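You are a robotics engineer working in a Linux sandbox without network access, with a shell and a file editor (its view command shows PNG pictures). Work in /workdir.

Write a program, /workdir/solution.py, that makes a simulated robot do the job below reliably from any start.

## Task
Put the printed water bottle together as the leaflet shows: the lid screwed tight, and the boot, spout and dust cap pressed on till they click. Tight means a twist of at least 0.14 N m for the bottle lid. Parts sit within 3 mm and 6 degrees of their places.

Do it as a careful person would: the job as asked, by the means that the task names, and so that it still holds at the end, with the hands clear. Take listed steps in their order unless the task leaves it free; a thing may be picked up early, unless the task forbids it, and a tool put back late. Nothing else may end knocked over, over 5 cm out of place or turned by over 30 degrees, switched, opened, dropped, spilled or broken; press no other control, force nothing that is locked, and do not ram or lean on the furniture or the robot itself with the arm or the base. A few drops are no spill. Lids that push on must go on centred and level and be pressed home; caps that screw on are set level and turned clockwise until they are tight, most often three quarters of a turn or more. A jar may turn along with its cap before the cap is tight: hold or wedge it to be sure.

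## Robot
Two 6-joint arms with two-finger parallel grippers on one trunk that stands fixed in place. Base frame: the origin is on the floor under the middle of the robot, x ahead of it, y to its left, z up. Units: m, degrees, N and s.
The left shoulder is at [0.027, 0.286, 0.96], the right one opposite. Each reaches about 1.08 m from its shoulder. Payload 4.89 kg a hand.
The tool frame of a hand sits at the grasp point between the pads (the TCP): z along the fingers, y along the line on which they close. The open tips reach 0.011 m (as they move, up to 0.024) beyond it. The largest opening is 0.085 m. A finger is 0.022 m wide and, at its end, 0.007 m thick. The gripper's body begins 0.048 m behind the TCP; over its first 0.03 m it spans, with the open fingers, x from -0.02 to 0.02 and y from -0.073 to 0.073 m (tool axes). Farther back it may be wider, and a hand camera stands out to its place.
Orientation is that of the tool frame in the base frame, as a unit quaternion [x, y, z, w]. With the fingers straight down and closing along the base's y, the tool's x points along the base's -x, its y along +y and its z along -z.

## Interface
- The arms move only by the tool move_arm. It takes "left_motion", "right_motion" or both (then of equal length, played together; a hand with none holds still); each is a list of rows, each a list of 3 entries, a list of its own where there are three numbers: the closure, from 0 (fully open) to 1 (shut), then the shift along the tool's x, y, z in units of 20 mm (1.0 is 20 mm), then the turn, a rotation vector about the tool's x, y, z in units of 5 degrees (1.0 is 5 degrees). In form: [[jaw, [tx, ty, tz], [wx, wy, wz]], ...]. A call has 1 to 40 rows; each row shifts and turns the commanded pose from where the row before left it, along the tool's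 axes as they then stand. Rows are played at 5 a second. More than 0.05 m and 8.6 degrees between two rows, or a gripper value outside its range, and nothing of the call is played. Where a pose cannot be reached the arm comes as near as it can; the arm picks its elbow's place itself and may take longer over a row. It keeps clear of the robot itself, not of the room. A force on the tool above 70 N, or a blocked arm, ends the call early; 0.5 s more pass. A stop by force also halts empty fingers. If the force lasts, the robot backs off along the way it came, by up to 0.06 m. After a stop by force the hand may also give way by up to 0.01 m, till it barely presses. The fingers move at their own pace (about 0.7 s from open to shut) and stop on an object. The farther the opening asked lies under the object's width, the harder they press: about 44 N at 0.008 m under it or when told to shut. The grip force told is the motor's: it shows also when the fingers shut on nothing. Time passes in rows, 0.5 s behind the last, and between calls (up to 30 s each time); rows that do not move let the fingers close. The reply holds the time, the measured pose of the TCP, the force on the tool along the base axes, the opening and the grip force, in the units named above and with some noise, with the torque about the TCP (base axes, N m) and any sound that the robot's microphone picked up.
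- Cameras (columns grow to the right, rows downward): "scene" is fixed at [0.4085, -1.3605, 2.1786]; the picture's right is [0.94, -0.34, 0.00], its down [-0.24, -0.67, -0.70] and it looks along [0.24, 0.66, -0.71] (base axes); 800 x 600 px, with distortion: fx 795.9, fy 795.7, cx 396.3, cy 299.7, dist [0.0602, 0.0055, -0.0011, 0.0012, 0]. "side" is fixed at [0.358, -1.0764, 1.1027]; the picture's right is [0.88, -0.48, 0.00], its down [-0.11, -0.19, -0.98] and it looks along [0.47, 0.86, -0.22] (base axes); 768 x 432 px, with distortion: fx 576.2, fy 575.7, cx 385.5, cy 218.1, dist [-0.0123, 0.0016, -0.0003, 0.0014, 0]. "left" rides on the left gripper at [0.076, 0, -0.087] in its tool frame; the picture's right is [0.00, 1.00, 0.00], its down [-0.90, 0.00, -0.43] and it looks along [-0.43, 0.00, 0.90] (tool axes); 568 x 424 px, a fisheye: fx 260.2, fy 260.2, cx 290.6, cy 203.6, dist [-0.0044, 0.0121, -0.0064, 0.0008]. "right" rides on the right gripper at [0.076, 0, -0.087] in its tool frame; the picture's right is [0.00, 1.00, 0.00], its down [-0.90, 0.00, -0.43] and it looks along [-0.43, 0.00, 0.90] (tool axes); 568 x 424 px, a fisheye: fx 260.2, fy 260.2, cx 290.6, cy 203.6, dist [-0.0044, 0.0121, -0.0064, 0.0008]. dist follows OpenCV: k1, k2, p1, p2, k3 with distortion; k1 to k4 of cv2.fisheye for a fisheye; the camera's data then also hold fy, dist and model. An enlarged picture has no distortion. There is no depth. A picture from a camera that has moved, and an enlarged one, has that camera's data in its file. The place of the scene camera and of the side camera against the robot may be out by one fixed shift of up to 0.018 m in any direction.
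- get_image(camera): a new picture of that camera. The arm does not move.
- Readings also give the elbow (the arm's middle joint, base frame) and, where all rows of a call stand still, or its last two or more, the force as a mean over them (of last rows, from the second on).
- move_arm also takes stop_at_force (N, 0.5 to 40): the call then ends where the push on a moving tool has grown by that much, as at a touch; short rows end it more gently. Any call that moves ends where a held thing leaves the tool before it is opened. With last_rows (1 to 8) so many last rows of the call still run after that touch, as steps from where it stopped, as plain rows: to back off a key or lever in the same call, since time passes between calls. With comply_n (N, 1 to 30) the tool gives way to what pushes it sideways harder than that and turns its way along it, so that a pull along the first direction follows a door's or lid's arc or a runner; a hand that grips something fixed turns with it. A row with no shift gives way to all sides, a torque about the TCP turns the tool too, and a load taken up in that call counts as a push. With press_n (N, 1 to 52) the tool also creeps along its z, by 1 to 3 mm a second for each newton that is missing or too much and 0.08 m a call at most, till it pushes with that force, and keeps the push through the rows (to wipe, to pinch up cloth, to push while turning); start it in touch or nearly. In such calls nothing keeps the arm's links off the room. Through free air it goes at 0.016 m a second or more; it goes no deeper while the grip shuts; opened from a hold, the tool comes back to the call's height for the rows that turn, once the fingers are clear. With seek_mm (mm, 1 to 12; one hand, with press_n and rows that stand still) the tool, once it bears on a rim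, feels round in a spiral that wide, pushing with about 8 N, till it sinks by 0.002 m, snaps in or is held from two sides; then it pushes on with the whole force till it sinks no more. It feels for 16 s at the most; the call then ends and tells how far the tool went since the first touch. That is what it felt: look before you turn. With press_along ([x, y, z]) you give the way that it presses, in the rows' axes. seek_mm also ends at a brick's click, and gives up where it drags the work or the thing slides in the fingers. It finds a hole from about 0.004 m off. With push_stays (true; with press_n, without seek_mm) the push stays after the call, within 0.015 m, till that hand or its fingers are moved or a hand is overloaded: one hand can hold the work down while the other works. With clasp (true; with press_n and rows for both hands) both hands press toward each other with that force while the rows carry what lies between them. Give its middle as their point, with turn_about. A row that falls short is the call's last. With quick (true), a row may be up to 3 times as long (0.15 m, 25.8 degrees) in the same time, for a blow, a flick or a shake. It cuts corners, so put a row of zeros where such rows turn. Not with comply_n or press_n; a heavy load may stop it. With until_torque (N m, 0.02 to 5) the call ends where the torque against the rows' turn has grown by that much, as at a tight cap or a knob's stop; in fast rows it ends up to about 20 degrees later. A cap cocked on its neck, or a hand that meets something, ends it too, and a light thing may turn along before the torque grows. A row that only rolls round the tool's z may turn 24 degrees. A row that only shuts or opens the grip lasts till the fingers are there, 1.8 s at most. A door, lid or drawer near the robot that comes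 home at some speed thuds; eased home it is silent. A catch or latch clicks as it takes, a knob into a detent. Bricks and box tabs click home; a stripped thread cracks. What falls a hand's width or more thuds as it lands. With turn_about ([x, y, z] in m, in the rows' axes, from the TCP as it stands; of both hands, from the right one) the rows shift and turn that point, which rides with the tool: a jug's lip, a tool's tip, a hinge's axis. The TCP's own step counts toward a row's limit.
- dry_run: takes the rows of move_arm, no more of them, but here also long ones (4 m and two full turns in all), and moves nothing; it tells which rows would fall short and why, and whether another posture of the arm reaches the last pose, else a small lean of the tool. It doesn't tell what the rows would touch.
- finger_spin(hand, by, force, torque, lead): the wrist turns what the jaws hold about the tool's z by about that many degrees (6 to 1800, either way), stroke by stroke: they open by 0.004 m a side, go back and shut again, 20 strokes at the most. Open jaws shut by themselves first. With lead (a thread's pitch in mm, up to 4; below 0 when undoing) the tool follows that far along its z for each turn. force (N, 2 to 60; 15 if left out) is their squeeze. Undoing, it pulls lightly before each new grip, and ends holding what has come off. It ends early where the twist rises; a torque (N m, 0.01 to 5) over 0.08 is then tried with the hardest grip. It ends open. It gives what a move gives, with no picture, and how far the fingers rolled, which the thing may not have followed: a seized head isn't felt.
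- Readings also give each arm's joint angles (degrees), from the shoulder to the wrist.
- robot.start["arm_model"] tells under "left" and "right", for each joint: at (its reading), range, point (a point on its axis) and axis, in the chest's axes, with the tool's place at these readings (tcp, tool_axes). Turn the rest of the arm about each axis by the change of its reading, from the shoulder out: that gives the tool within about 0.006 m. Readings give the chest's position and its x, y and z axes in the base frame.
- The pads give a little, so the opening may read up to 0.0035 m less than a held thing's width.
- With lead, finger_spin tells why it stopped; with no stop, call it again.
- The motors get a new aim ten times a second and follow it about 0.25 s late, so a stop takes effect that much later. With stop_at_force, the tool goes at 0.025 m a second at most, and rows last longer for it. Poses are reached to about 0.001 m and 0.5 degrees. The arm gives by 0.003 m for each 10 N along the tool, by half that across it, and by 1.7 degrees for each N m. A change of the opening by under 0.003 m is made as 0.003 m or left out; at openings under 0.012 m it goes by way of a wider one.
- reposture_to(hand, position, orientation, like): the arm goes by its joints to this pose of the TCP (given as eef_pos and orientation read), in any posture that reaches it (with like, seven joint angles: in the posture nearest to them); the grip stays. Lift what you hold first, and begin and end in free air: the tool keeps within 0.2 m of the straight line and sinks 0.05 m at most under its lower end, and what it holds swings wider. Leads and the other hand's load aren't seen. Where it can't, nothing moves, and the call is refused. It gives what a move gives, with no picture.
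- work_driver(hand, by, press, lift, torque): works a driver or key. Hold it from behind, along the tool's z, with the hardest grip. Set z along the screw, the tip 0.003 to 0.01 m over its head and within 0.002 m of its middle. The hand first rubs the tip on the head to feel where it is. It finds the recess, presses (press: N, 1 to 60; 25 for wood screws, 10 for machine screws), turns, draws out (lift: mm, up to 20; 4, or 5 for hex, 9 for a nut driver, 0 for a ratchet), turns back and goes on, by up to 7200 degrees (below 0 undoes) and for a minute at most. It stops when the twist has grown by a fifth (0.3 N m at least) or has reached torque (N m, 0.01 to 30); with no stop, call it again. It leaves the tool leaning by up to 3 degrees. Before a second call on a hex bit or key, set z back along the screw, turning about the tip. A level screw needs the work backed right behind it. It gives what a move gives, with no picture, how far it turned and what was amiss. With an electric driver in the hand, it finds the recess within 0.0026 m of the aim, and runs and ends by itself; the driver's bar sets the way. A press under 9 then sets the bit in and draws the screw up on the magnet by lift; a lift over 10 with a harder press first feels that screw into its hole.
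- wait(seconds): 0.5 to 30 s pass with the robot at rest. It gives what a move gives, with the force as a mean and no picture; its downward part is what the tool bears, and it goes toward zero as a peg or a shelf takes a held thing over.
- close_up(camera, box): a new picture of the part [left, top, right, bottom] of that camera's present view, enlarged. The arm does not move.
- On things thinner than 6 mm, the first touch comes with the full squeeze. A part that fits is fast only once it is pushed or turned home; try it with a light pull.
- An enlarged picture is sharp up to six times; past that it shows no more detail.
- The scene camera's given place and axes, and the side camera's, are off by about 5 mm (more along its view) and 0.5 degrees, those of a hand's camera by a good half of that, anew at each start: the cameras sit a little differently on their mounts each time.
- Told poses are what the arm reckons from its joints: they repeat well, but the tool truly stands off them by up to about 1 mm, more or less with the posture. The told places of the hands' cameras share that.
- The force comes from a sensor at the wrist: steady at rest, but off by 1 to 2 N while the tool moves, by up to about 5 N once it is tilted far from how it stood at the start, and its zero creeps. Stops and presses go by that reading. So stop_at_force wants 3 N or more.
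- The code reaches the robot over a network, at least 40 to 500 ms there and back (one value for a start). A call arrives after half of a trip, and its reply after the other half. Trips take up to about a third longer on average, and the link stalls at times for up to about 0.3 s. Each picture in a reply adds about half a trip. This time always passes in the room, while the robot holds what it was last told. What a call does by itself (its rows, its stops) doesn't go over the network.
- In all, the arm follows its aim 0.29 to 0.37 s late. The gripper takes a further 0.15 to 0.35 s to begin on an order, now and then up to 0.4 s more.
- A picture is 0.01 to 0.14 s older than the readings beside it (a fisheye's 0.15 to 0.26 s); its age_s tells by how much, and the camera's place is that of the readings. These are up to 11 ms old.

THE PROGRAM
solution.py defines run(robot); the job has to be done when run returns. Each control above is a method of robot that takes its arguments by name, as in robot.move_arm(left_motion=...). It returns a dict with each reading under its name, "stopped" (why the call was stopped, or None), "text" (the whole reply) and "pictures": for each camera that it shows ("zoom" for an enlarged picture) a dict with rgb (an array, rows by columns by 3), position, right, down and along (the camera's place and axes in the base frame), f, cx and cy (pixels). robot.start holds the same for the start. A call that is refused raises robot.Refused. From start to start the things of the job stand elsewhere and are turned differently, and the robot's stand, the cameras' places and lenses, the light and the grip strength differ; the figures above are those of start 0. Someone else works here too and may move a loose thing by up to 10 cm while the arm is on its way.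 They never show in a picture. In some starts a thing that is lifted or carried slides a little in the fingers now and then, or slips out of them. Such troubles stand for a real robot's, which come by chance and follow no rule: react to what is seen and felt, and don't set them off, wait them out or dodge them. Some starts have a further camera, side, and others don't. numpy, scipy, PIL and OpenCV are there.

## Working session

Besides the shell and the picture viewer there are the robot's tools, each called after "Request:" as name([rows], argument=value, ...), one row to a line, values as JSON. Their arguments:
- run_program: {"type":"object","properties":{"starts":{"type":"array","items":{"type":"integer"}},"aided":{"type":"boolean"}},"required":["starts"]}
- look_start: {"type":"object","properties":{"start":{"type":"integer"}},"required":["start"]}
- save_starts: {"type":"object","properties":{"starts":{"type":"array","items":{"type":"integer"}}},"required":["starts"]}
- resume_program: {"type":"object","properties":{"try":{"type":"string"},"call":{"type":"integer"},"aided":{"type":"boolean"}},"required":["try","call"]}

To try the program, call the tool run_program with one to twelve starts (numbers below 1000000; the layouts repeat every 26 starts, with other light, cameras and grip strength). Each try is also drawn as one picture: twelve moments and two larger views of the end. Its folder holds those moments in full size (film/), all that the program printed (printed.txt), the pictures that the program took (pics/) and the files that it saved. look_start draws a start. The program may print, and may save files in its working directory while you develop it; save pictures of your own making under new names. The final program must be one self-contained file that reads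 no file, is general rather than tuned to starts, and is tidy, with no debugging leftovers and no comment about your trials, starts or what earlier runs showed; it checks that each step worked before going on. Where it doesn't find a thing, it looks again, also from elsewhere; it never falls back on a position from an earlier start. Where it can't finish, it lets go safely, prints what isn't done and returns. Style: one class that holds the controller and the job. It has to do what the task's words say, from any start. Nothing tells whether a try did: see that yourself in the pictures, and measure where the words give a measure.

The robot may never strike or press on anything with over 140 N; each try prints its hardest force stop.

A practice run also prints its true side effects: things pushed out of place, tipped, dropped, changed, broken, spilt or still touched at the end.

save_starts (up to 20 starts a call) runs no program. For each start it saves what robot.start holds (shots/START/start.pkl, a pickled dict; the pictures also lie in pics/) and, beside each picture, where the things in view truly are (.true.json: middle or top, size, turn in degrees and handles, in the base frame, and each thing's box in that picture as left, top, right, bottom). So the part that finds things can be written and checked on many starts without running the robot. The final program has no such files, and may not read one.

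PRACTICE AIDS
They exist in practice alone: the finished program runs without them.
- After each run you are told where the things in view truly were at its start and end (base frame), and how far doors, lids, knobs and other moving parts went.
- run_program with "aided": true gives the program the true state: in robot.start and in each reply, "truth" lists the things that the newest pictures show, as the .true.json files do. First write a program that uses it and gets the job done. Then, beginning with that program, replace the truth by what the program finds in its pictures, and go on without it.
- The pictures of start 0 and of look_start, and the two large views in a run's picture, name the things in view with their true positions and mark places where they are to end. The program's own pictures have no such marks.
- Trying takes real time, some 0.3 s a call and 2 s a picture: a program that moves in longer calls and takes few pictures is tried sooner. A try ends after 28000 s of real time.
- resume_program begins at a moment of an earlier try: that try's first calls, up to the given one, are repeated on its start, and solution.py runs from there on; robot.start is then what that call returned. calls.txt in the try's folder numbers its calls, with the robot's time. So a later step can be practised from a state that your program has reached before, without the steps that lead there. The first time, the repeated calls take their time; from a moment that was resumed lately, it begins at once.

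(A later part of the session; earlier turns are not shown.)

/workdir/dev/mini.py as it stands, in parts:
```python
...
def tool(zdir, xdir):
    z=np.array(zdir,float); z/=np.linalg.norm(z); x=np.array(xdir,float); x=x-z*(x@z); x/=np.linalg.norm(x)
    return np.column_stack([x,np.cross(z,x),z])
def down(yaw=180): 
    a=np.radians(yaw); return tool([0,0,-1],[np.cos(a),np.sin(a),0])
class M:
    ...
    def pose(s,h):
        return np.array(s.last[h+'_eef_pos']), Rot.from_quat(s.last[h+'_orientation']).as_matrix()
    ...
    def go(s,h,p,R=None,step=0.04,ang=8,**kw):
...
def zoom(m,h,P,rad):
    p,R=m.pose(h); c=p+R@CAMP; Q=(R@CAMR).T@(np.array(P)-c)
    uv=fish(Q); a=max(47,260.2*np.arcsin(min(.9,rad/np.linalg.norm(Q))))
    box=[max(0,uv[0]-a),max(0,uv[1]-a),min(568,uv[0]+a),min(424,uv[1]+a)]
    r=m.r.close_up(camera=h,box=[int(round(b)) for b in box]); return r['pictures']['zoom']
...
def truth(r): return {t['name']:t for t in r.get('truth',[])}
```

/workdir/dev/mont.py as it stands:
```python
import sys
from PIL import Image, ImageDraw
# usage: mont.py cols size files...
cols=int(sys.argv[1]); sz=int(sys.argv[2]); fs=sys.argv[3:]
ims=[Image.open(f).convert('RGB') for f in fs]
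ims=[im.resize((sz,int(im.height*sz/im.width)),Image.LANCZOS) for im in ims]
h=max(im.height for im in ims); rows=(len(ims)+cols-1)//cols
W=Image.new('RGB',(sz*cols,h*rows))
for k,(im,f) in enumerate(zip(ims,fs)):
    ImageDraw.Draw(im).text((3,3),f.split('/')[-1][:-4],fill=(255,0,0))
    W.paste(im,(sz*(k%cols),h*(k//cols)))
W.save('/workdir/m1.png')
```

View /workdir/m1.png

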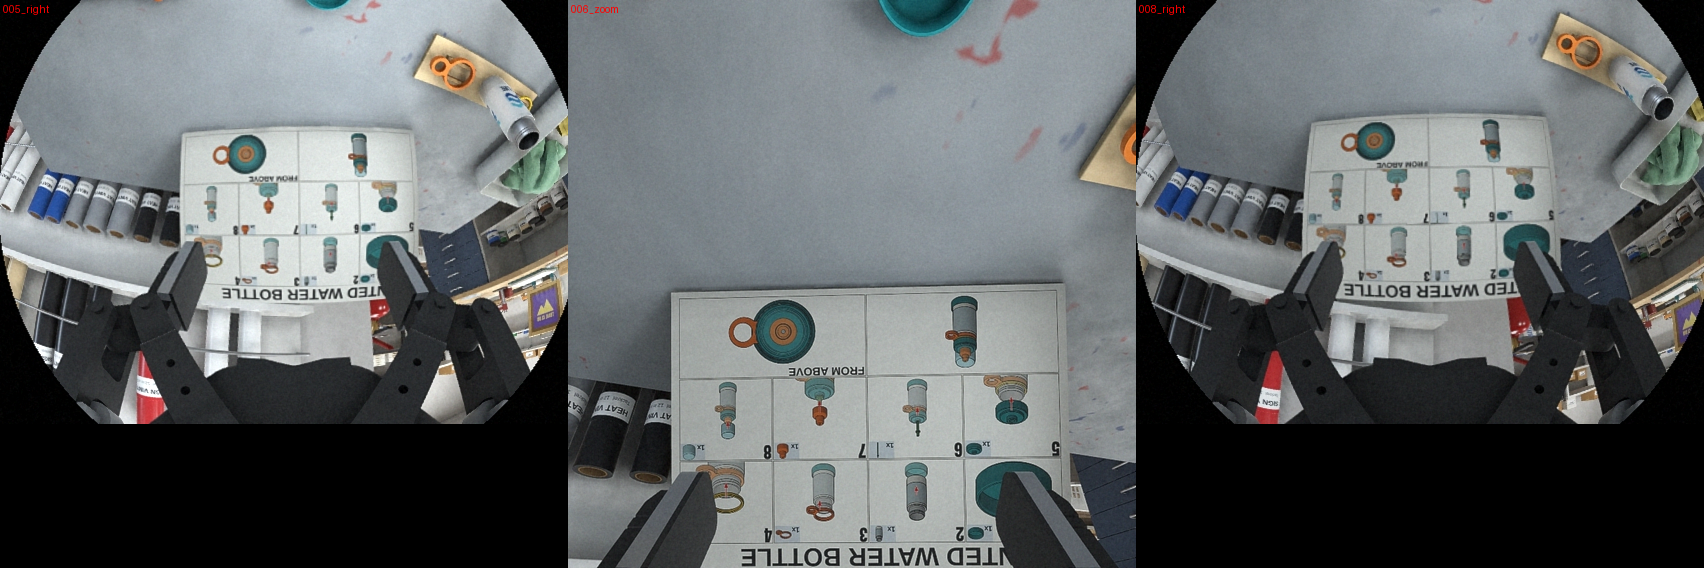

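```bash
cd /workdir; cat > solution.py <<'E'
import sys,os,time
sys.path.insert(0,'/workdir/dev')
from mini import *
def run(robot):
    m=M(robot)
    m.go('right',[0.6,-0.4,1.1],down(180))
    m.go('right',[0.92,-0.13,1.05],tool([1,0.3,-1.6],[-1,-0.3,0]))
    for c in ([245,155],[358,155],[240,205],[360,205],[285,252],[230,252]):
        robot.close_up(camera='right',box=[c[0]-47,c[1]-35,c[0]+47,c[1]+35])
    m.go('right',[0.97,-0.13,1.06],tool([1,0.3,-0.9],[-1,-0.3,0]))
    robot.get_image(camera='right')
    for c in ([215,175],[290,175]):
        robot.close_up(camera='right',box=[c[0]-47,c[1]-47,c[0]+47,c[1]+47])
E
```

```text
(no output)
```

Request:
run_program(starts=[0])

```text
start 0: the program ran to its end; ended at 8 s after 12 calls; force stops 0; side effects: none; picture: runs/006_start0/film.png
truly, at the start (base frame, m): bottle boot middle [0.86, -0.106, 0.75], turned -6.0 degrees; carry loop middle [0.891, 0.109, 0.76], turned -83.0 degrees; sealing ring middle [0.869, 0.297, 0.758], turned -83.0 degrees; drinking straw middle [0.873, -0.38, 0.815], turned -88.0 degrees; printed bottle middle [0.879, 0.21, 0.81], turned -83.0 degrees; bottle lid middle [0.827, -0.263, 0.758], turned -111.0 degrees; drinking spout middle [0.903, -0.298, 0.763], turned 81.0 degrees; dust cap middle [0.927, -0.537, 0.766], turned -15.0 degrees; bottle parts board middle [0.881, 0.196, 0.748], turned -83.0 degrees
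truly, at the end (base frame, m): bottle boot middle [0.86, -0.106, 0.75], turned -6.0 degrees; carry loop middle [0.891, 0.109, 0.76], turned -83.0 degrees; sealing ring middle [0.869, 0.297, 0.758], turned -83.0 degrees; drinking straw middle [0.873, -0.38, 0.815], turned -88.0 degrees; printed bottle middle [0.879, 0.21, 0.81], turned -83.0 degrees; bottle lid middle [0.827, -0.263, 0.758], turned -111.0 degrees; drinking spout middle [0.903, -0.298, 0.763], turned 81.0 degrees; dust cap middle [0.927, -0.537, 0.766], turned -15.0 degrees; water bottle leaflet middle [1.188, -0.034, 0.873], turned -71.0 degrees; lid parts board middle [0.874, -0.404, 0.764], turned -88.0 degrees; bottle parts board middle [0.881, 0.196, 0.748], turned -83.0 degrees
go right [ 0.6 -0.4  1.1] err mm [0.3 0.9 0.6] deg [ 0.    0.   -0.11] None [] F [-0.5, -0.1, 0.5] t 1.6 2.5
go right [ 0.92 -0.13  1.05] err mm [-1.  -0.1 -1.1] deg [-0.09  0.12  0.07] None [] F [0.6, 0.8, 0.2] t 2.0 5.6
go right [ 0.97 -0.13  1.06] err mm [-0.1  0.3  1.1] deg [ 0.07 -0.1   0.02] None [] F [0.9, 1.7, 0.3] t 1.0 7.9
```

```bash
cd /workdir; d=$(ls -d runs/* | tail -1); python3 dev/mont.py 3 568 $d/pics/0*zoom.png $d/pics/01*right.png; python3 -c "
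from PIL import Image
Image.open('/workdir/m1.png').rotate(180).save('/workdir/m1.png')"
```

```text
(no output)
```

View /workdir/m1.png

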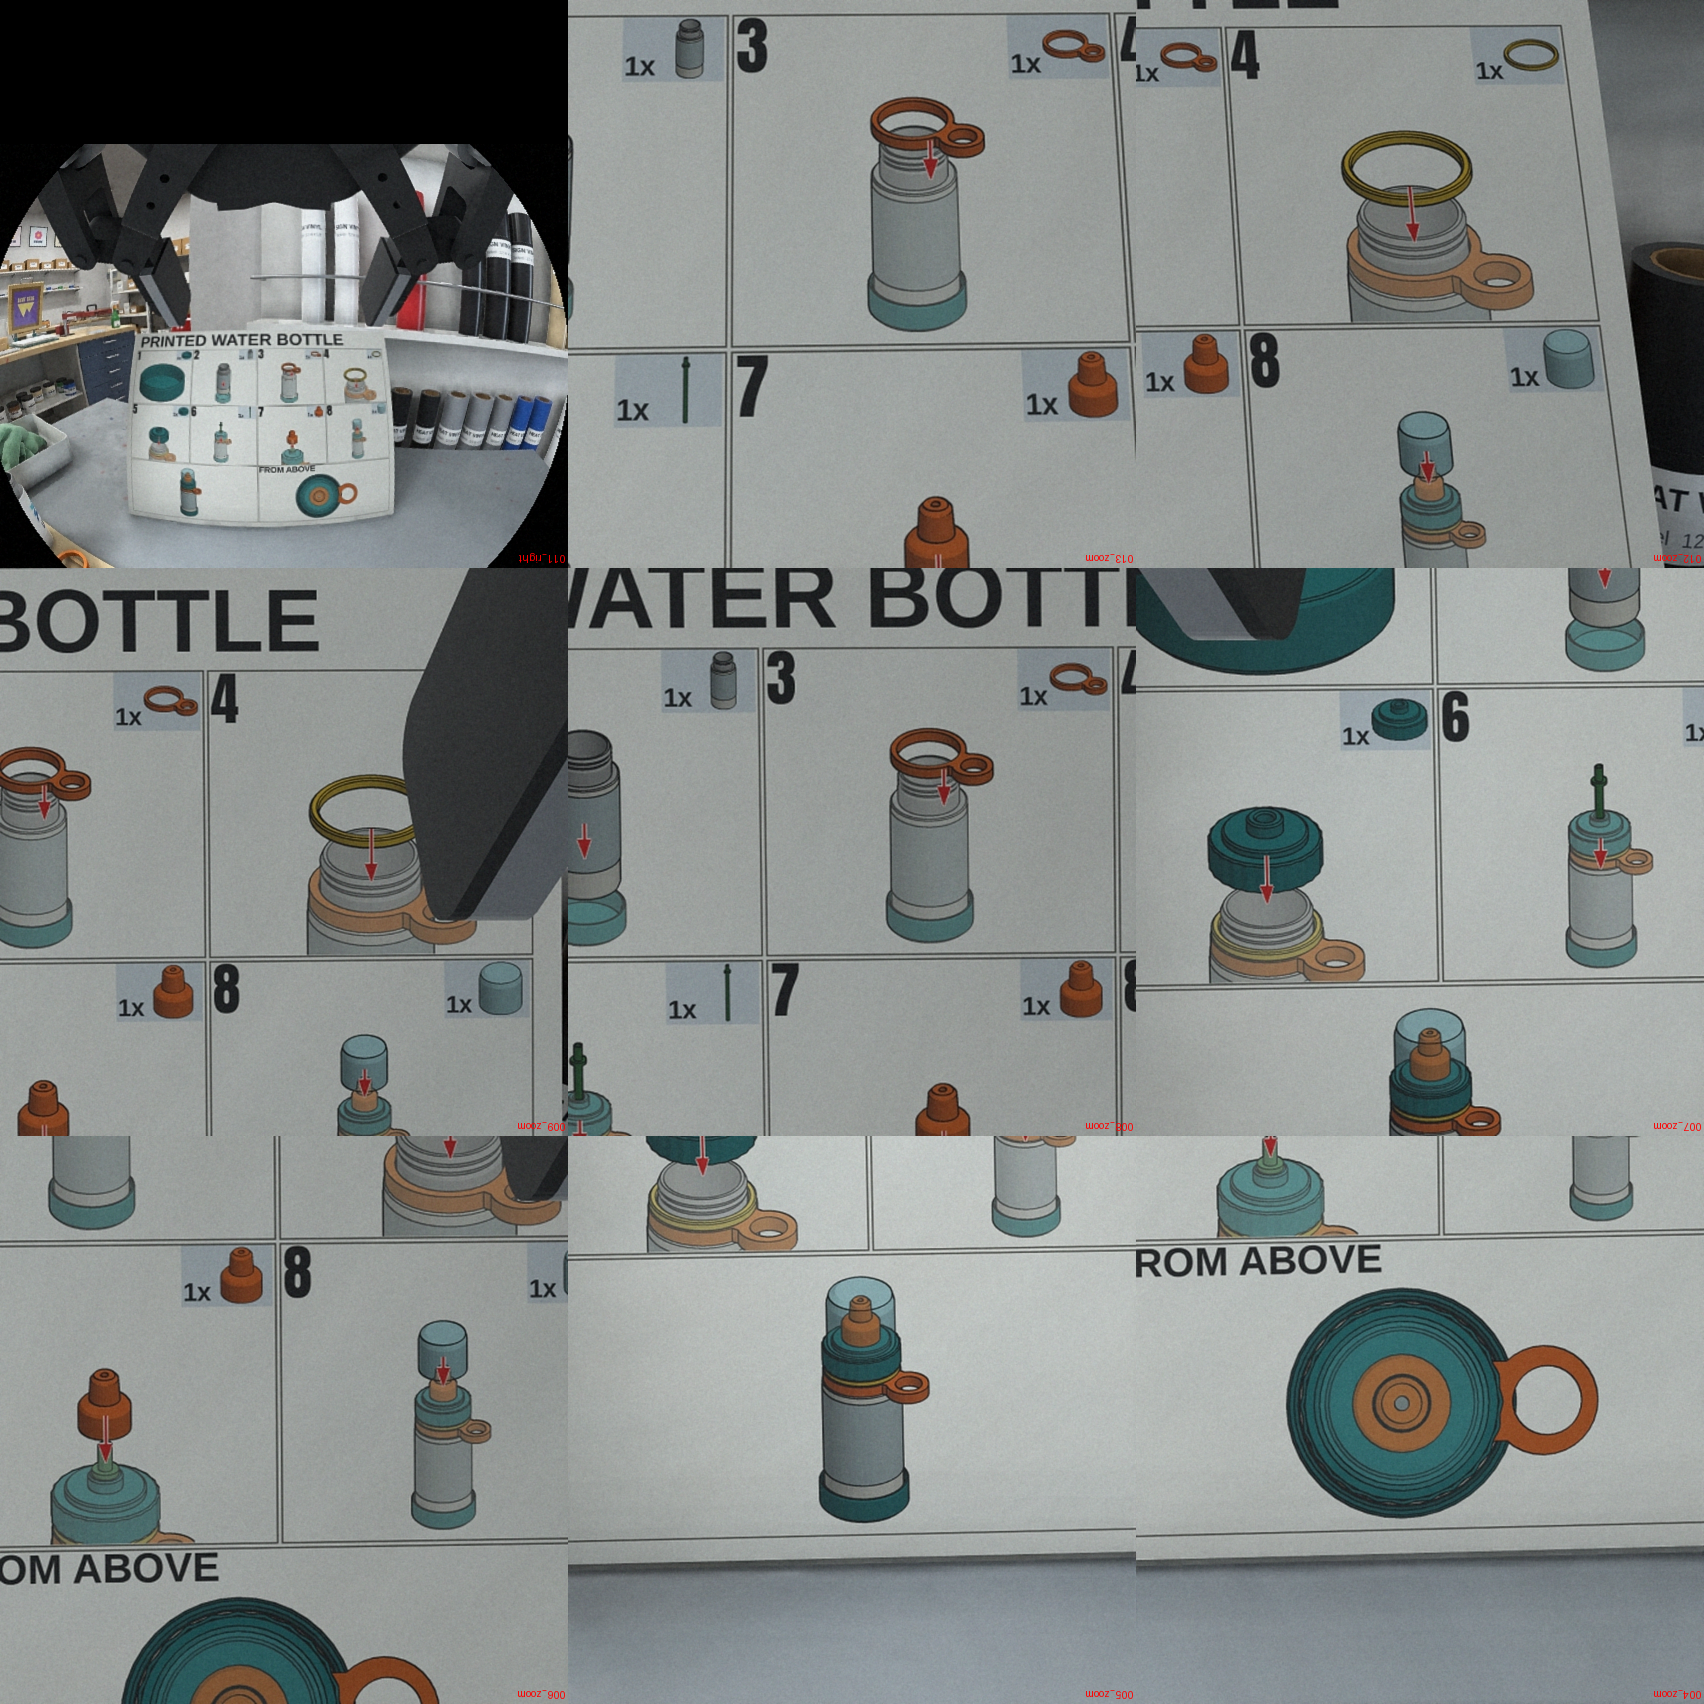

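```bash
cd /workdir; cat > solution.py <<'E'
import sys,os,time,pickle
sys.path.insert(0,'/workdir/dev')
from mini import *
def run(robot):
    m=M(robot); T=truth(robot.start); out=[]
    def views(h,name,rad,yaws,zt):
        c=np.array(T[name]['centre']); top=T[name]['foot_top_z'][1]
        P=c.copy()
        if name in('drinking straw','printed bottle'): P[2]=top-0.025
        for yaw,ahead in yaws:
            R=down(yaw); p=np.array([P[0],P[1],zt])+R[:,0]*ahead
            q,_=m.pose(h)
            if np.linalg.norm((q-p)[:2])>0.06 or 1:
                m.go(h,[q[0],q[1],0.93]); m.go(h,[p[0],p[1],0.93],R)
            m.go(h,p,R); m.last=robot.wait(seconds=0.6)
            pic=zoom(m,h,P,rad); out.append(dict(name=name,hand=h,pic=pic,pose=m.pose(h),truth=T[name]))
    Y=[(180,0.04),(180,-0.03),(110,0.0),(250,0.0)]
    if abs(T['bottle boot']['centre'][1]+0.106)<0.002:
        m.go('left',[0.7,0.2,1.0]); views('left','carry loop',0.05,Y[:3],0.895)
        views('left','sealing ring',0.04,Y[:2],0.895); views('left','printed bottle',0.05,Y,0.91)
    else:
        m.go('right',[0.7,-0.3,1.0])
        views('right','bottle boot',0.04,Y,0.81)
        views('right','bottle lid',0.04,Y[:2]+[(160,0.03)],0.82)
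        views('right','drinking straw',0.03,Y[:2],0.91)
        views('right','drinking spout',0.03,[(90,0.0),(180,0.04)],0.91)
        views('right','dust cap',0.04,[(180,0.04),(180,-0.03),(220,0.04)],0.83)
    pickle.dump(out,open('views.pkl','wb'))
E
```

```text
(no output)
```

Request:
run_program(starts=[0,4], aided=true)

```text
start 0: the program ran to its end; ended at 50 s after 46 calls; force stops 0; side effects: none; picture: runs/007_start0/film.png
truly, at the start (base frame, m): bottle boot middle [0.86, -0.106, 0.75], turned -6.0 degrees; carry loop middle [0.891, 0.109, 0.76], turned -83.0 degrees; sealing ring middle [0.869, 0.297, 0.758], turned -83.0 degrees; drinking straw middle [0.873, -0.38, 0.815], turned -88.0 degrees; printed bottle middle [0.879, 0.21, 0.81], turned -83.0 degrees; bottle lid middle [0.827, -0.263, 0.758], turned -111.0 degrees; drinking spout middle [0.903, -0.298, 0.763], turned 81.0 degrees; dust cap middle [0.927, -0.537, 0.766], turned -15.0 degrees; bottle parts board middle [0.881, 0.196, 0.748], turned -83.0 degrees
truly, at the end (base frame, m): bottle boot middle [0.86, -0.106, 0.75], turned -6.0 degrees; carry loop middle [0.891, 0.109, 0.76], turned -83.0 degrees; sealing ring middle [0.869, 0.297, 0.758], turned -83.0 degrees; drinking straw middle [0.873, -0.38, 0.815], turned -88.0 degrees; printed bottle middle [0.879, 0.21, 0.81], turned -83.0 degrees; bottle lid middle [0.827, -0.263, 0.758], turned -111.0 degrees; drinking spout middle [0.903, -0.298, 0.763], turned 81.0 degrees; dust cap middle [0.927, -0.537, 0.766], turned -15.0 degrees; bottle parts board middle [0.881, 0.196, 0.748], turned -83.0 degrees; shirt tote middle [0.852, 0.495, 0.77], turned -90.0 degrees; small green t-shirt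 middle [0.956, 0.502, 0.776], its own corners (two of the hem, then the upper outer ends) [[0.938, 0.494, 0.765], [0.959, 0.488, 0.745], [0.975, 0.562, 0.745], [0.98, 0.398, 0.752]], the middle of its top edge [1.018, 0.498, 0.745], 20% lying open; small yellow t-shirt middle [0.747, 0.508, 0.775], its own corners (two of the hem, then the upper outer ends) [[0.669, 0.501, 0.745], [0.741, 0.511, 0.745], [0.798, 0.407, 0.745], [0.693, 0.583, 0.745]], the middle of its top edge [0.832, 0.483, 0.749], 21% lying open; water bottle leaflet middle [1.188, -0.034, 0.873], turned -71.0 degrees
[0.4, -0.1, 0.5] t 0.8 8.9
go left [0.921 0.109 0.895] err mm [-9.9  0.8 17.2] deg [-0.23 -0.46  0.  ] None [] F [0.2, -0.4, 0.1] t 0.6 9.9
go left [0.911  0.1099 0.93  ] err mm [-1.8  0.6 -1.1] deg [-0.11 -0.46  0.  ] None [] F [0.0, 0.1, 0.3] t 0.7 12.5
go left [0.891 0.109 0.93 ] err mm [ 2.4 -0.5  1.1] deg [-0.15  0.38 -0.05] None [] F [0.7, 0.4, -0.5] t 1.6 15.0
go left [0.891 0.109 0.895] err mm [-1.1  0.3 -0.5] deg [0.13 0.19 0.11] None [] F [0.4, 0.1, -0.1] t 0.6 15.9
go left [0.8904 0.1088 0.93  ] err mm [-0.4  0.3 -0.7] deg [ 0.07  0.09 -0.  ] None [] F [0.1, 0.0, -0.5] t 0.6 18.2
go left [0.829 0.297 0.93 ] err mm [ 0.8 -0.6  1. ] deg [-0.11 -0.23  0.  ] None [] F [0.1, -0.5, -0.5] t 1.6 20.7
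go left [0.829 0.297 0.895] err mm [-0.1  0.7  0.3] deg [-0.   -0.23 -0.23] None [] F [0.0, 0.0, -0.4] t 0.6 21.6
go left [0.8289 0.2977 0.93  ] err mm [ 0.4  0.2 -0.2] deg [0.23 0.34 0.12] None [] F [0.3, 0.5, -0.6] t 0.7 23.8
go left [0.899 0.297 0.93 ] err mm [ 0.2 -0.5  0.2] deg [ 0.11 -0.   -0.11] None [] F [0.1, 0.6, -0.3] t 0.8 25.0
go left [0.899 0.297 0.895] err mm [-0.4 -0.5  0.3] deg [ 0.11 -0.11 -0.11] None [] F [0.2, -0.1, 0.3] t 0.6 25.9
go left [0.8987 0.2966 0.93  ] err mm [-0.5  0.5 -0.2] deg [0. 0. 0.] None [] F [0.4, 0.1, 0.0] t 0.7 28.2
go left [0.839 0.21  0.93 ] err mm [ 1.1 -0.2  0.6] deg [-0.23  0.    0.34] None [] F [0.1, 0.5, -0.5] t 1.2 29.5
go left [0.839 0.21  0.91 ] err mm [ 0.  -0.2  0.2] deg [ 0.    0.   -0.11] None [] F [0.0, 0.1, 0.0] t 0.6 30.4
go left [0.8391 0.2099 0.93  ] err mm [-0.2  0.2 -0.4] deg [0. 0. 0.] None [] F [-0.1, -0.1, -0.8] t 0.7 32.6
go left [0.909 0.21  0.93 ] err mm [0.3 0.3 0. ] deg [0.   0.23 0.  ] None [] F [-0.1, 0.4, -0.5] t 0.7 33.7
go left [0.909 0.21  0.91 ] err mm [-0.2 -0.7  0.6] deg [-0.23 -0.34  0.  ] None [] F [-0.5, -0.6, 0.1] t 1.1 34.7
go left [0.9087 0.2094 0.93  ] err mm [-0.1 -0.1 -0.3] deg [0. 0. 0.] None [] F [0.0, 0.5, -0.6] t 0.6 37.0
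go left [0.879 0.21  0.93 ] err mm [ 0.4  0.2 -0.2] deg [ 0.07  0.09 -0.21] None [] F [0.2, 0.1, -0.6] t 1.6 39.5
go left [0.879 0.21  0.91 ] err mm [0.2 0.  0.8] deg [0.16 0.03 0.36] None [] F [0.3, -0.2, 0.2] t 1.1 40.4
go left [0.8792 0.2101 0.93  ] err mm [-0.1 -0.1  0.3] deg [0. 0. 0.] None [] F [0.2, 0.2, -0.6] t 0.7 42.8
go left [0.879 0.21  0.93 ] err mm [0.  0.  0.2] deg [-0.07  0.09 -0.11] None [] F [0.1, 0.3, -0.5] t 2.9 47.3
go left [0.879 0.21  0.91 ] err mm [-0.1  0.3 -0.3] deg [-0.07  0.09 -0.2 ] None [] F [0.2, 0.2, -0.1] t 1.1 48.2

start 4: the program ran to its end; ended at 102 s after 71 calls; force stops 0; side effects: none; picture: runs/007_start4/film.png
truly, at the start (base frame, m): bottle boot middle [0.903, -0.094, 0.75], turned 5.0 degrees; carry loop middle [0.853, 0.115, 0.76], turned -88.0 degrees; sealing ring middle [0.845, 0.305, 0.758], turned -88.0 degrees; drinking straw middle [0.894, -0.376, 0.815], turned -92.0 degrees; printed bottle middle [0.855, 0.227, 0.776], turned -128.0 degrees; bottle lid middle [0.861, -0.253, 0.758], turned 145.0 degrees; drinking spout middle [0.89, -0.334, 0.763], turned -126.0 degrees; dust cap middle [0.89, -0.506, 0.769], turned -92.0 degrees; lid parts board middle [0.893, -0.4, 0.764], turned -92.0 degrees; bottle parts board middle [0.849, 0.203, 0.748], turned -88.0 degrees; small yellow t-shirt middle [0.747, 0.508, 0.775], its own corners (two of the hem, then the upper outer ends) [[0.669, 0.501, 0.745], [0.741, 0.511, 0.745], [0.798, 0.407, 0.745], [0.693, 0.583, 0.745]], the middle of its top edge [0.832, 0.483, 0.749], 21% lying open; shirt tote middle [0.852, 0.495, 0.77], turned -90.0 degrees
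truly, at the end (base frame, m): bottle boot middle [0.903, -0.094, 0.75], turned 5.0 degrees; carry loop middle [0.853, 0.115, 0.76], turned -88.0 degrees; sealing ring middle [0.845, 0.305, 0.758], turned -88.0 degrees; drinking straw middle [0.894, -0.376, 0.815], turned -92.0 degrees; printed bottle middle [0.855, 0.227, 0.776], turned -128.0 degrees; bottle lid middle [0.847, -0.194, 0.753], turned 134.0 degrees; drinking spout middle [0.89, -0.334, 0.763], turned -126.0 degrees; dust cap middle [0.89, -0.506, 0.769], turned -92.0 degrees; lid parts board middle [0.893, -0.4, 0.764], turned -92.0 degrees; bottle parts board middle [0.849, 0.203, 0.748], turned -88.0 degrees; small yellow t-shirt middle [0.747, 0.508, 0.775], its own corners (two of the hem, then the upper outer ends) [[0.669, 0.501, 0.745], [0.741, 0.511, 0.745], [0.798, 0.407, 0.745], [0.693, 0.583, 0.745]], the middle of its top edge [0.832, 0.483, 0.749], 21% lying open; shirt tote middle [0.852, 0.495, 0.77], turned -90.0 degrees
[-0.02 -0.11  0.08] None [] F [0.0, 0.3, 0.9] t 1.4 53.3
go right [ 0.8334 -0.2426  0.93  ] err mm [ 0.  -0.2 -0.2] deg [ 0.09 -0.13  0.  ] None [] F [-0.2, 0.1, 0.0] t 1.1 56.7
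go right [ 0.854 -0.376  0.93 ] err mm [-0.2 -0.3 -0.1] deg [-0.11  0.11  0.  ] None [] F [0.4, 0.3, -0.2] t 1.2 58.5
go right [ 0.854 -0.376  0.91 ] err mm [0.3 0.6 0.8] deg [-0.11  0.11  0.  ] None [] F [-0.2, -0.5, 0.6] t 1.2 59.6
go right [ 0.8543 -0.3755  0.93  ] err mm [0.1 0.1 0. ] deg [0. 0. 0.] None [] F [0.3, -0.1, 0.1] t 0.8 62.6
go right [ 0.924 -0.376  0.93 ] err mm [-0.3  0.3  0. ] deg [-0.11  0.11  0.  ] None [] F [1.0, 0.0, -0.4] t 0.8 63.9
go right [ 0.924 -0.376  0.91 ] err mm [ 0.5 -0.3 -0.1] deg [ 0.46 -0.11  0.  ] None [] F [-0.1, -0.7, 0.3] t 1.0 65.1
go right [ 0.9244 -0.3765  0.93  ] err mm [0.  0.4 0. ] deg [0. 0. 0.] None [] F [-0.4, -0.2, 0.1] t 0.8 68.0
go right [ 0.89  -0.334  0.93 ] err mm [-0.5  0.1 -0.1] deg [-0.24 -0.24  0.  ] None [] F [-0.1, 0.0, 0.6] t 2.1 71.4
go right [ 0.89  -0.334  0.91 ] err mm [-0.3  0.   0.7] deg [0.   0.32 0.08] None [] F [-0.3, 0.4, -0.1] t 1.0 72.5
go right [ 0.8897 -0.3341  0.93  ] err mm [ 0.1  0.  -0.7] deg [0. 0. 0.] None [] F [0.0, -0.5, 0.4] t 0.8 75.5
go right [ 0.85  -0.334  0.93 ] err mm [ 0.8  0.  -0.4] deg [-0.   -0.23 -0.23] None [] F [0.1, -0.7, 0.7] t 2.0 78.8
go right [ 0.85  -0.334  0.91 ] err mm [-0.9  0.3  0.8] deg [0.23 0.34 0.23] None [] F [0.3, 0.5, 0.6] t 1.0 80.0
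go right [ 0.849  -0.3338  0.93  ] err mm [-0.2 -0.2 -0.9] deg [0. 0. 0.] None [] F [-0.2, -0.9, 0.2] t 0.8 83.0
go right [ 0.85  -0.506  0.93 ] err mm [-0.3 -0.1  0.7] deg [-0.   -0.23  0.11] None [] F [-0.2, 0.8, 0.5] t 1.3 85.0
go right [ 0.85  -0.506  0.83 ] err mm [0.2 0.4 0. ] deg [ 0.11 -0.23 -0.23] None [] F [0.2, -0.9, 0.0] t 1.2 86.6
go right [ 0.8503 -0.5058  0.93  ] err mm [ 0.3 -0.2  0.4] deg [-0.11  0.   -0.  ] None [] F [0.1, 0.8, -0.1] t 1.1 90.0
go right [ 0.92  -0.506  0.93 ] err mm [ 0.3  0.4 -1.6] deg [-0.23  0.46 -0.34] None [] F [0.2, 0.5, -0.1] t 1.0 91.5
go right [ 0.92  -0.506  0.83 ] err mm [-0.1  0.4  0.9] deg [ 0.11 -0.11  0.23] None [] F [0.9, 0.0, 0.2] t 1.4 93.0
go right [ 0.9199 -0.5059  0.93  ] err mm [ 0.3 -0.2 -0.3] deg [0. 0. 0.] None [] F [-0.5, 0.1, 0.0] t 1.0 96.4
go right [ 0.8594 -0.5317  0.93  ] err mm [0.1 0.3 0.7] deg [ 0.33 -0.24 -0.23] None [] F [0.6, 0.3, 0.5] t 1.2 98.3
go right [ 0.8594 -0.5317  0.83  ] err mm [-0.8 -0.5 -0.8] deg [-0.08  0.22  0.24] None [] F [-0.1, -0.1, 0.5] t 1.4 100.0
```

```bash
cd /workdir; d=$(ls -d runs/* | tail -1); python3 dev/mont.py 5 380 $d/pics/0*zoom.png; ls runs
```

```text
002_start0
004_start0
005_start0
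006_start0
007_start0
007_start4
```

View /workdir/m1.png

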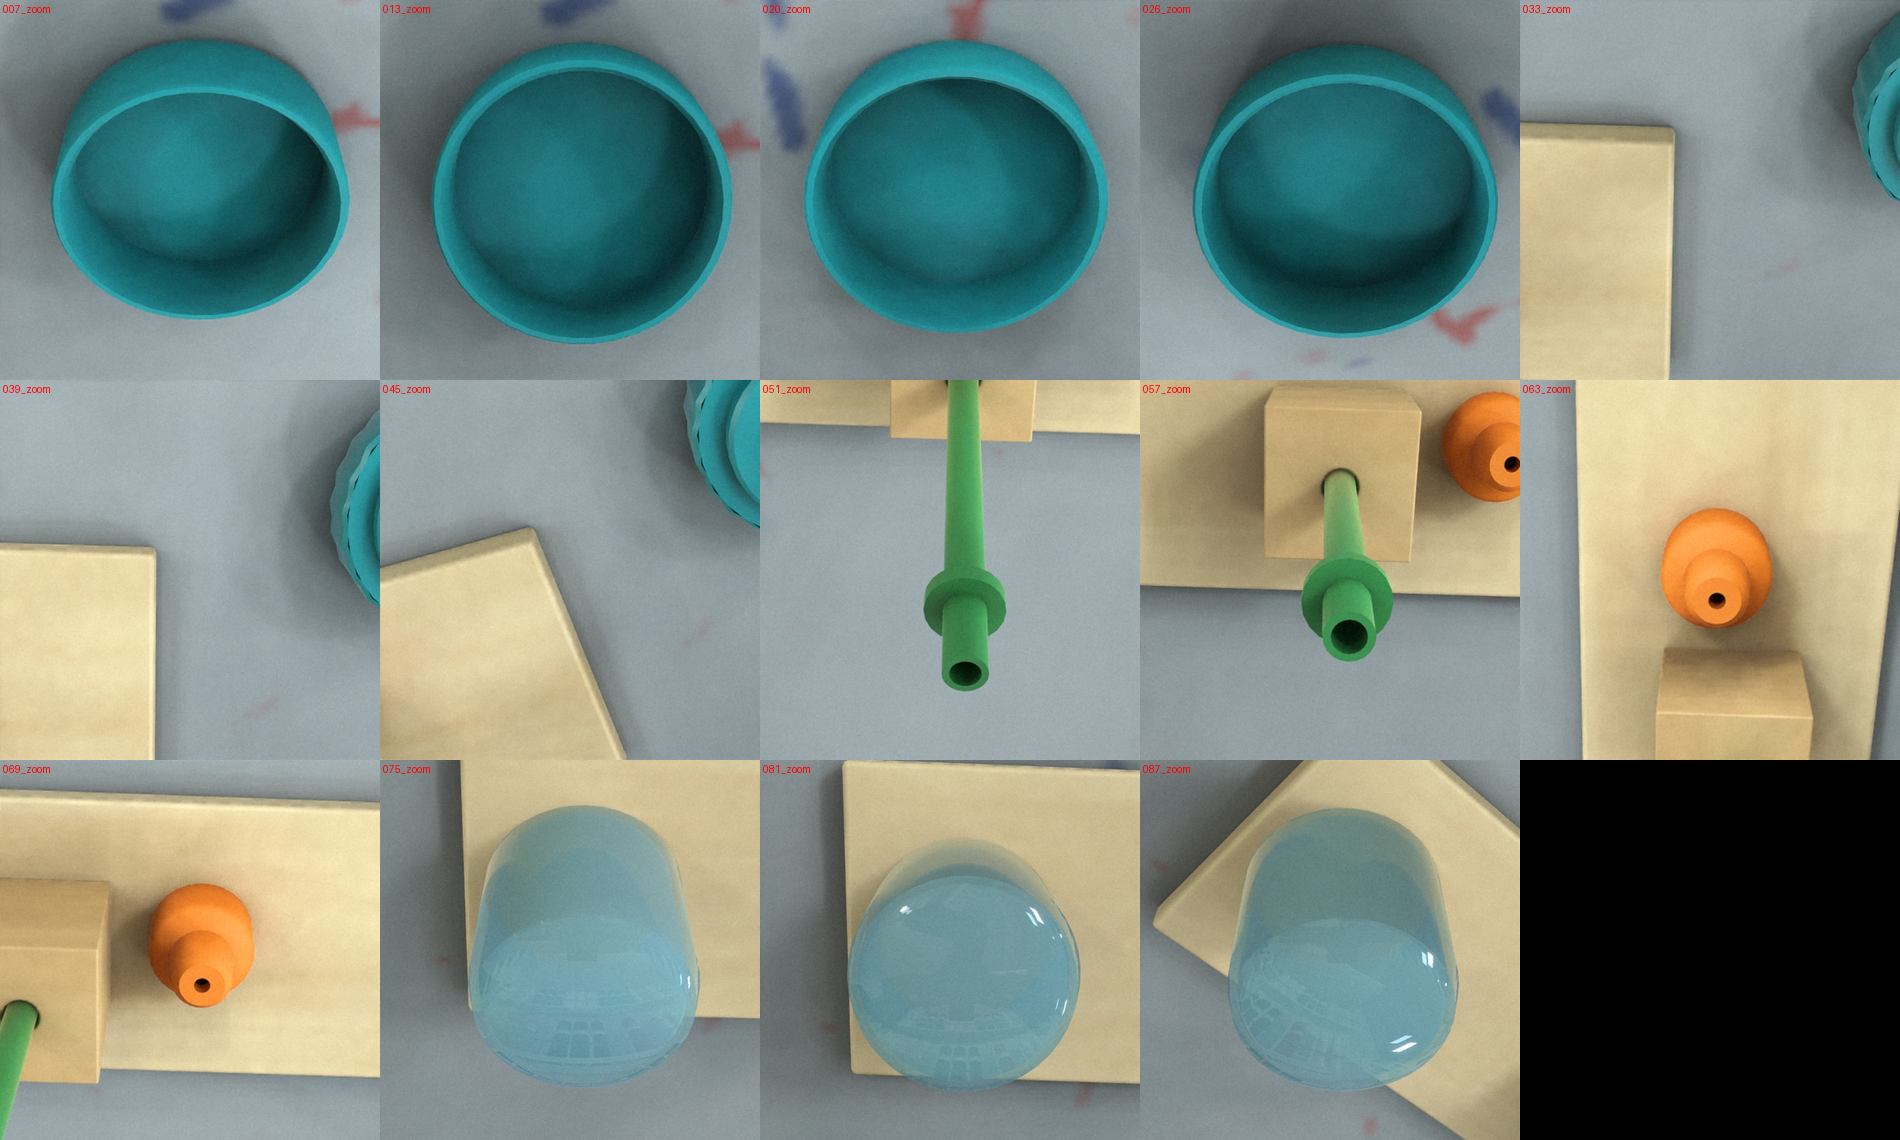

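```bash
cd /workdir; python3 dev/mont.py 5 380 runs/007_start0/pics/0*zoom.png
```

```text
(no output)
```

View /workdir/m1.png

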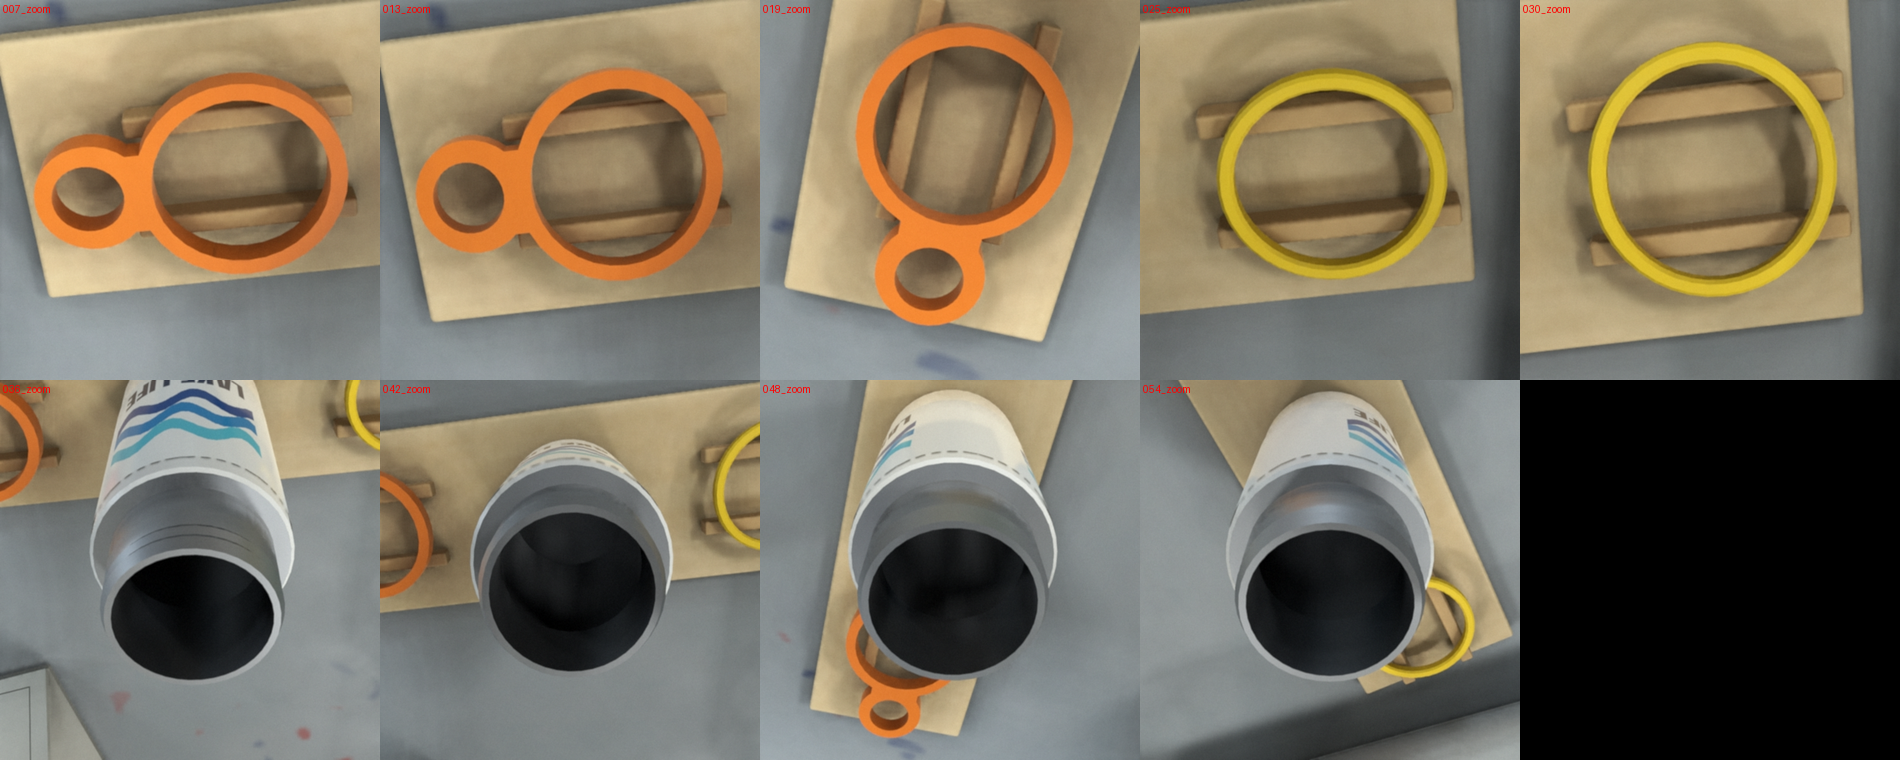

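```bash
cd /workdir; cat > solution.py <<'E'
import sys,os,time,pickle
sys.path.insert(0,'/workdir/dev')
from mini import *
def run(robot):
    m=M(robot); h='right'; L=open('log.txt','w')
    m.go(h,[0.7,-0.1,0.85],down(180))
    def show(tag,r):
        m.last=r; p,R=m.pose(h); print(tag,np.round((p-[0.7,-0.1,0.85])*1000,1),np.round(np.degrees(Rot.from_matrix(R@down(180).T).as_rotvec()),2),r[h+'_width'],r[h+'_contact_force'],r[h+'_ft_torque'],r['clock'],r['stopped'],file=L)
    for i in range(3): show('wait',robot.wait(seconds=0.5))
    for i in range(4): show('zero',robot.move_arm(right_motion=[[0,[0,0,0],[0,0,0]]]))
    for i in range(5):
        show('y+.3',robot.move_arm(right_motion=[[0,[0,0.015,0],[0,0,0]]]+[[0,[0,0,0],[0,0,0]]]*2))
    show('wait',robot.wait(seconds=0.5))
    for i in range(4):
        show('z+-10',robot.move_arm(right_motion=[[0,[0,0,0.5*(-1)**i],[0,0,0]]]+[[0,[0,0,0],[0,0,0]]]*2))
        show('wait',robot.wait(seconds=0.5))
    for j in (0.2,0.4,0.6,0.8,0.9,1.0):
        show('jaw%.1f'%j,robot.move_arm(right_motion=[[j,[0,0,0],[0,0,0]]]))
    robot.close_up(camera='right',box=[200,190,380,370])
    r=robot.move_arm(right_motion=[[1,[0,0,1],[0,0,0]]]*6,stop_at_force=4); show('touch',r); print(r['text'][:100],file=L)
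    show('wait',robot.wait(seconds=0.5))
    show('zero',robot.move_arm(right_motion=[[1,[0,0,0],[0,0,0]]]))
    r=robot.move_arm(right_motion=[[1,[0,0,0],[0,0,0]]]*8,press_n=30); show('press',r); print([k for k in r],file=L)
    show('wait',robot.wait(seconds=0.5))
    show('up2',robot.move_arm(right_motion=[[1,[0,0,-0.1],[0,0,0]]]))
    show('up20',robot.move_arm(right_motion=[[1,[0,0,-1],[0,0,0]]]))
    for j in (0.5,0.0):
        show('jaw%.1f'%j,robot.move_arm(right_motion=[[j,[0,0,0],[0,0,0]]]))
        r=robot.move_arm(right_motion=[[j,[0,0,1],[0,0,0]]]*3,stop_at_force=4); show('touch',r)
        show('wait',robot.wait(seconds=0.5))
        show('up20',robot.move_arm(right_motion=[[j,[0,0,-1],[0,0,0]]]))
    L.close()
E
```

```text
(no output)
```

Request:
run_program(starts=[0])

```text
start 0: the program ran to its end; ended at 62 s after 44 calls; force stops 0; side effects: none; picture: runs/008_start0/film.png
truly, at the start (base frame, m): bottle boot middle [0.86, -0.106, 0.75], turned -6.0 degrees; carry loop middle [0.891, 0.109, 0.76], turned -83.0 degrees; sealing ring middle [0.869, 0.297, 0.758], turned -83.0 degrees; drinking straw middle [0.873, -0.38, 0.815], turned -88.0 degrees; printed bottle middle [0.879, 0.21, 0.81], turned -83.0 degrees; bottle lid middle [0.827, -0.263, 0.758], turned -111.0 degrees; drinking spout middle [0.903, -0.298, 0.763], turned 81.0 degrees; dust cap middle [0.927, -0.537, 0.766], turned -15.0 degrees; bottle parts board middle [0.881, 0.196, 0.748], turned -83.0 degrees
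truly, at the end (base frame, m): bottle boot middle [0.86, -0.106, 0.75], turned -6.0 degrees; carry loop middle [0.891, 0.109, 0.76], turned -83.0 degrees; sealing ring middle [0.869, 0.297, 0.758], turned -83.0 degrees; drinking straw middle [0.873, -0.38, 0.815], turned -88.0 degrees; printed bottle middle [0.879, 0.21, 0.81], turned -83.0 degrees; bottle lid middle [0.827, -0.263, 0.758], turned -111.0 degrees; drinking spout middle [0.903, -0.298, 0.763], turned 81.0 degrees; dust cap middle [0.927, -0.537, 0.766], turned -15.0 degrees; bottle parts board middle [0.881, 0.196, 0.748], turned -83.0 degrees; lid parts board middle [0.874, -0.404, 0.764], turned -88.0 degrees
go right [ 0.7  -0.1   0.85] err mm [-0.8 -0.5  0.6] deg [ 0.11 -0.   -0.11] None [] F [0.0, 0.1, 0.3] t 2.9 4.8
```

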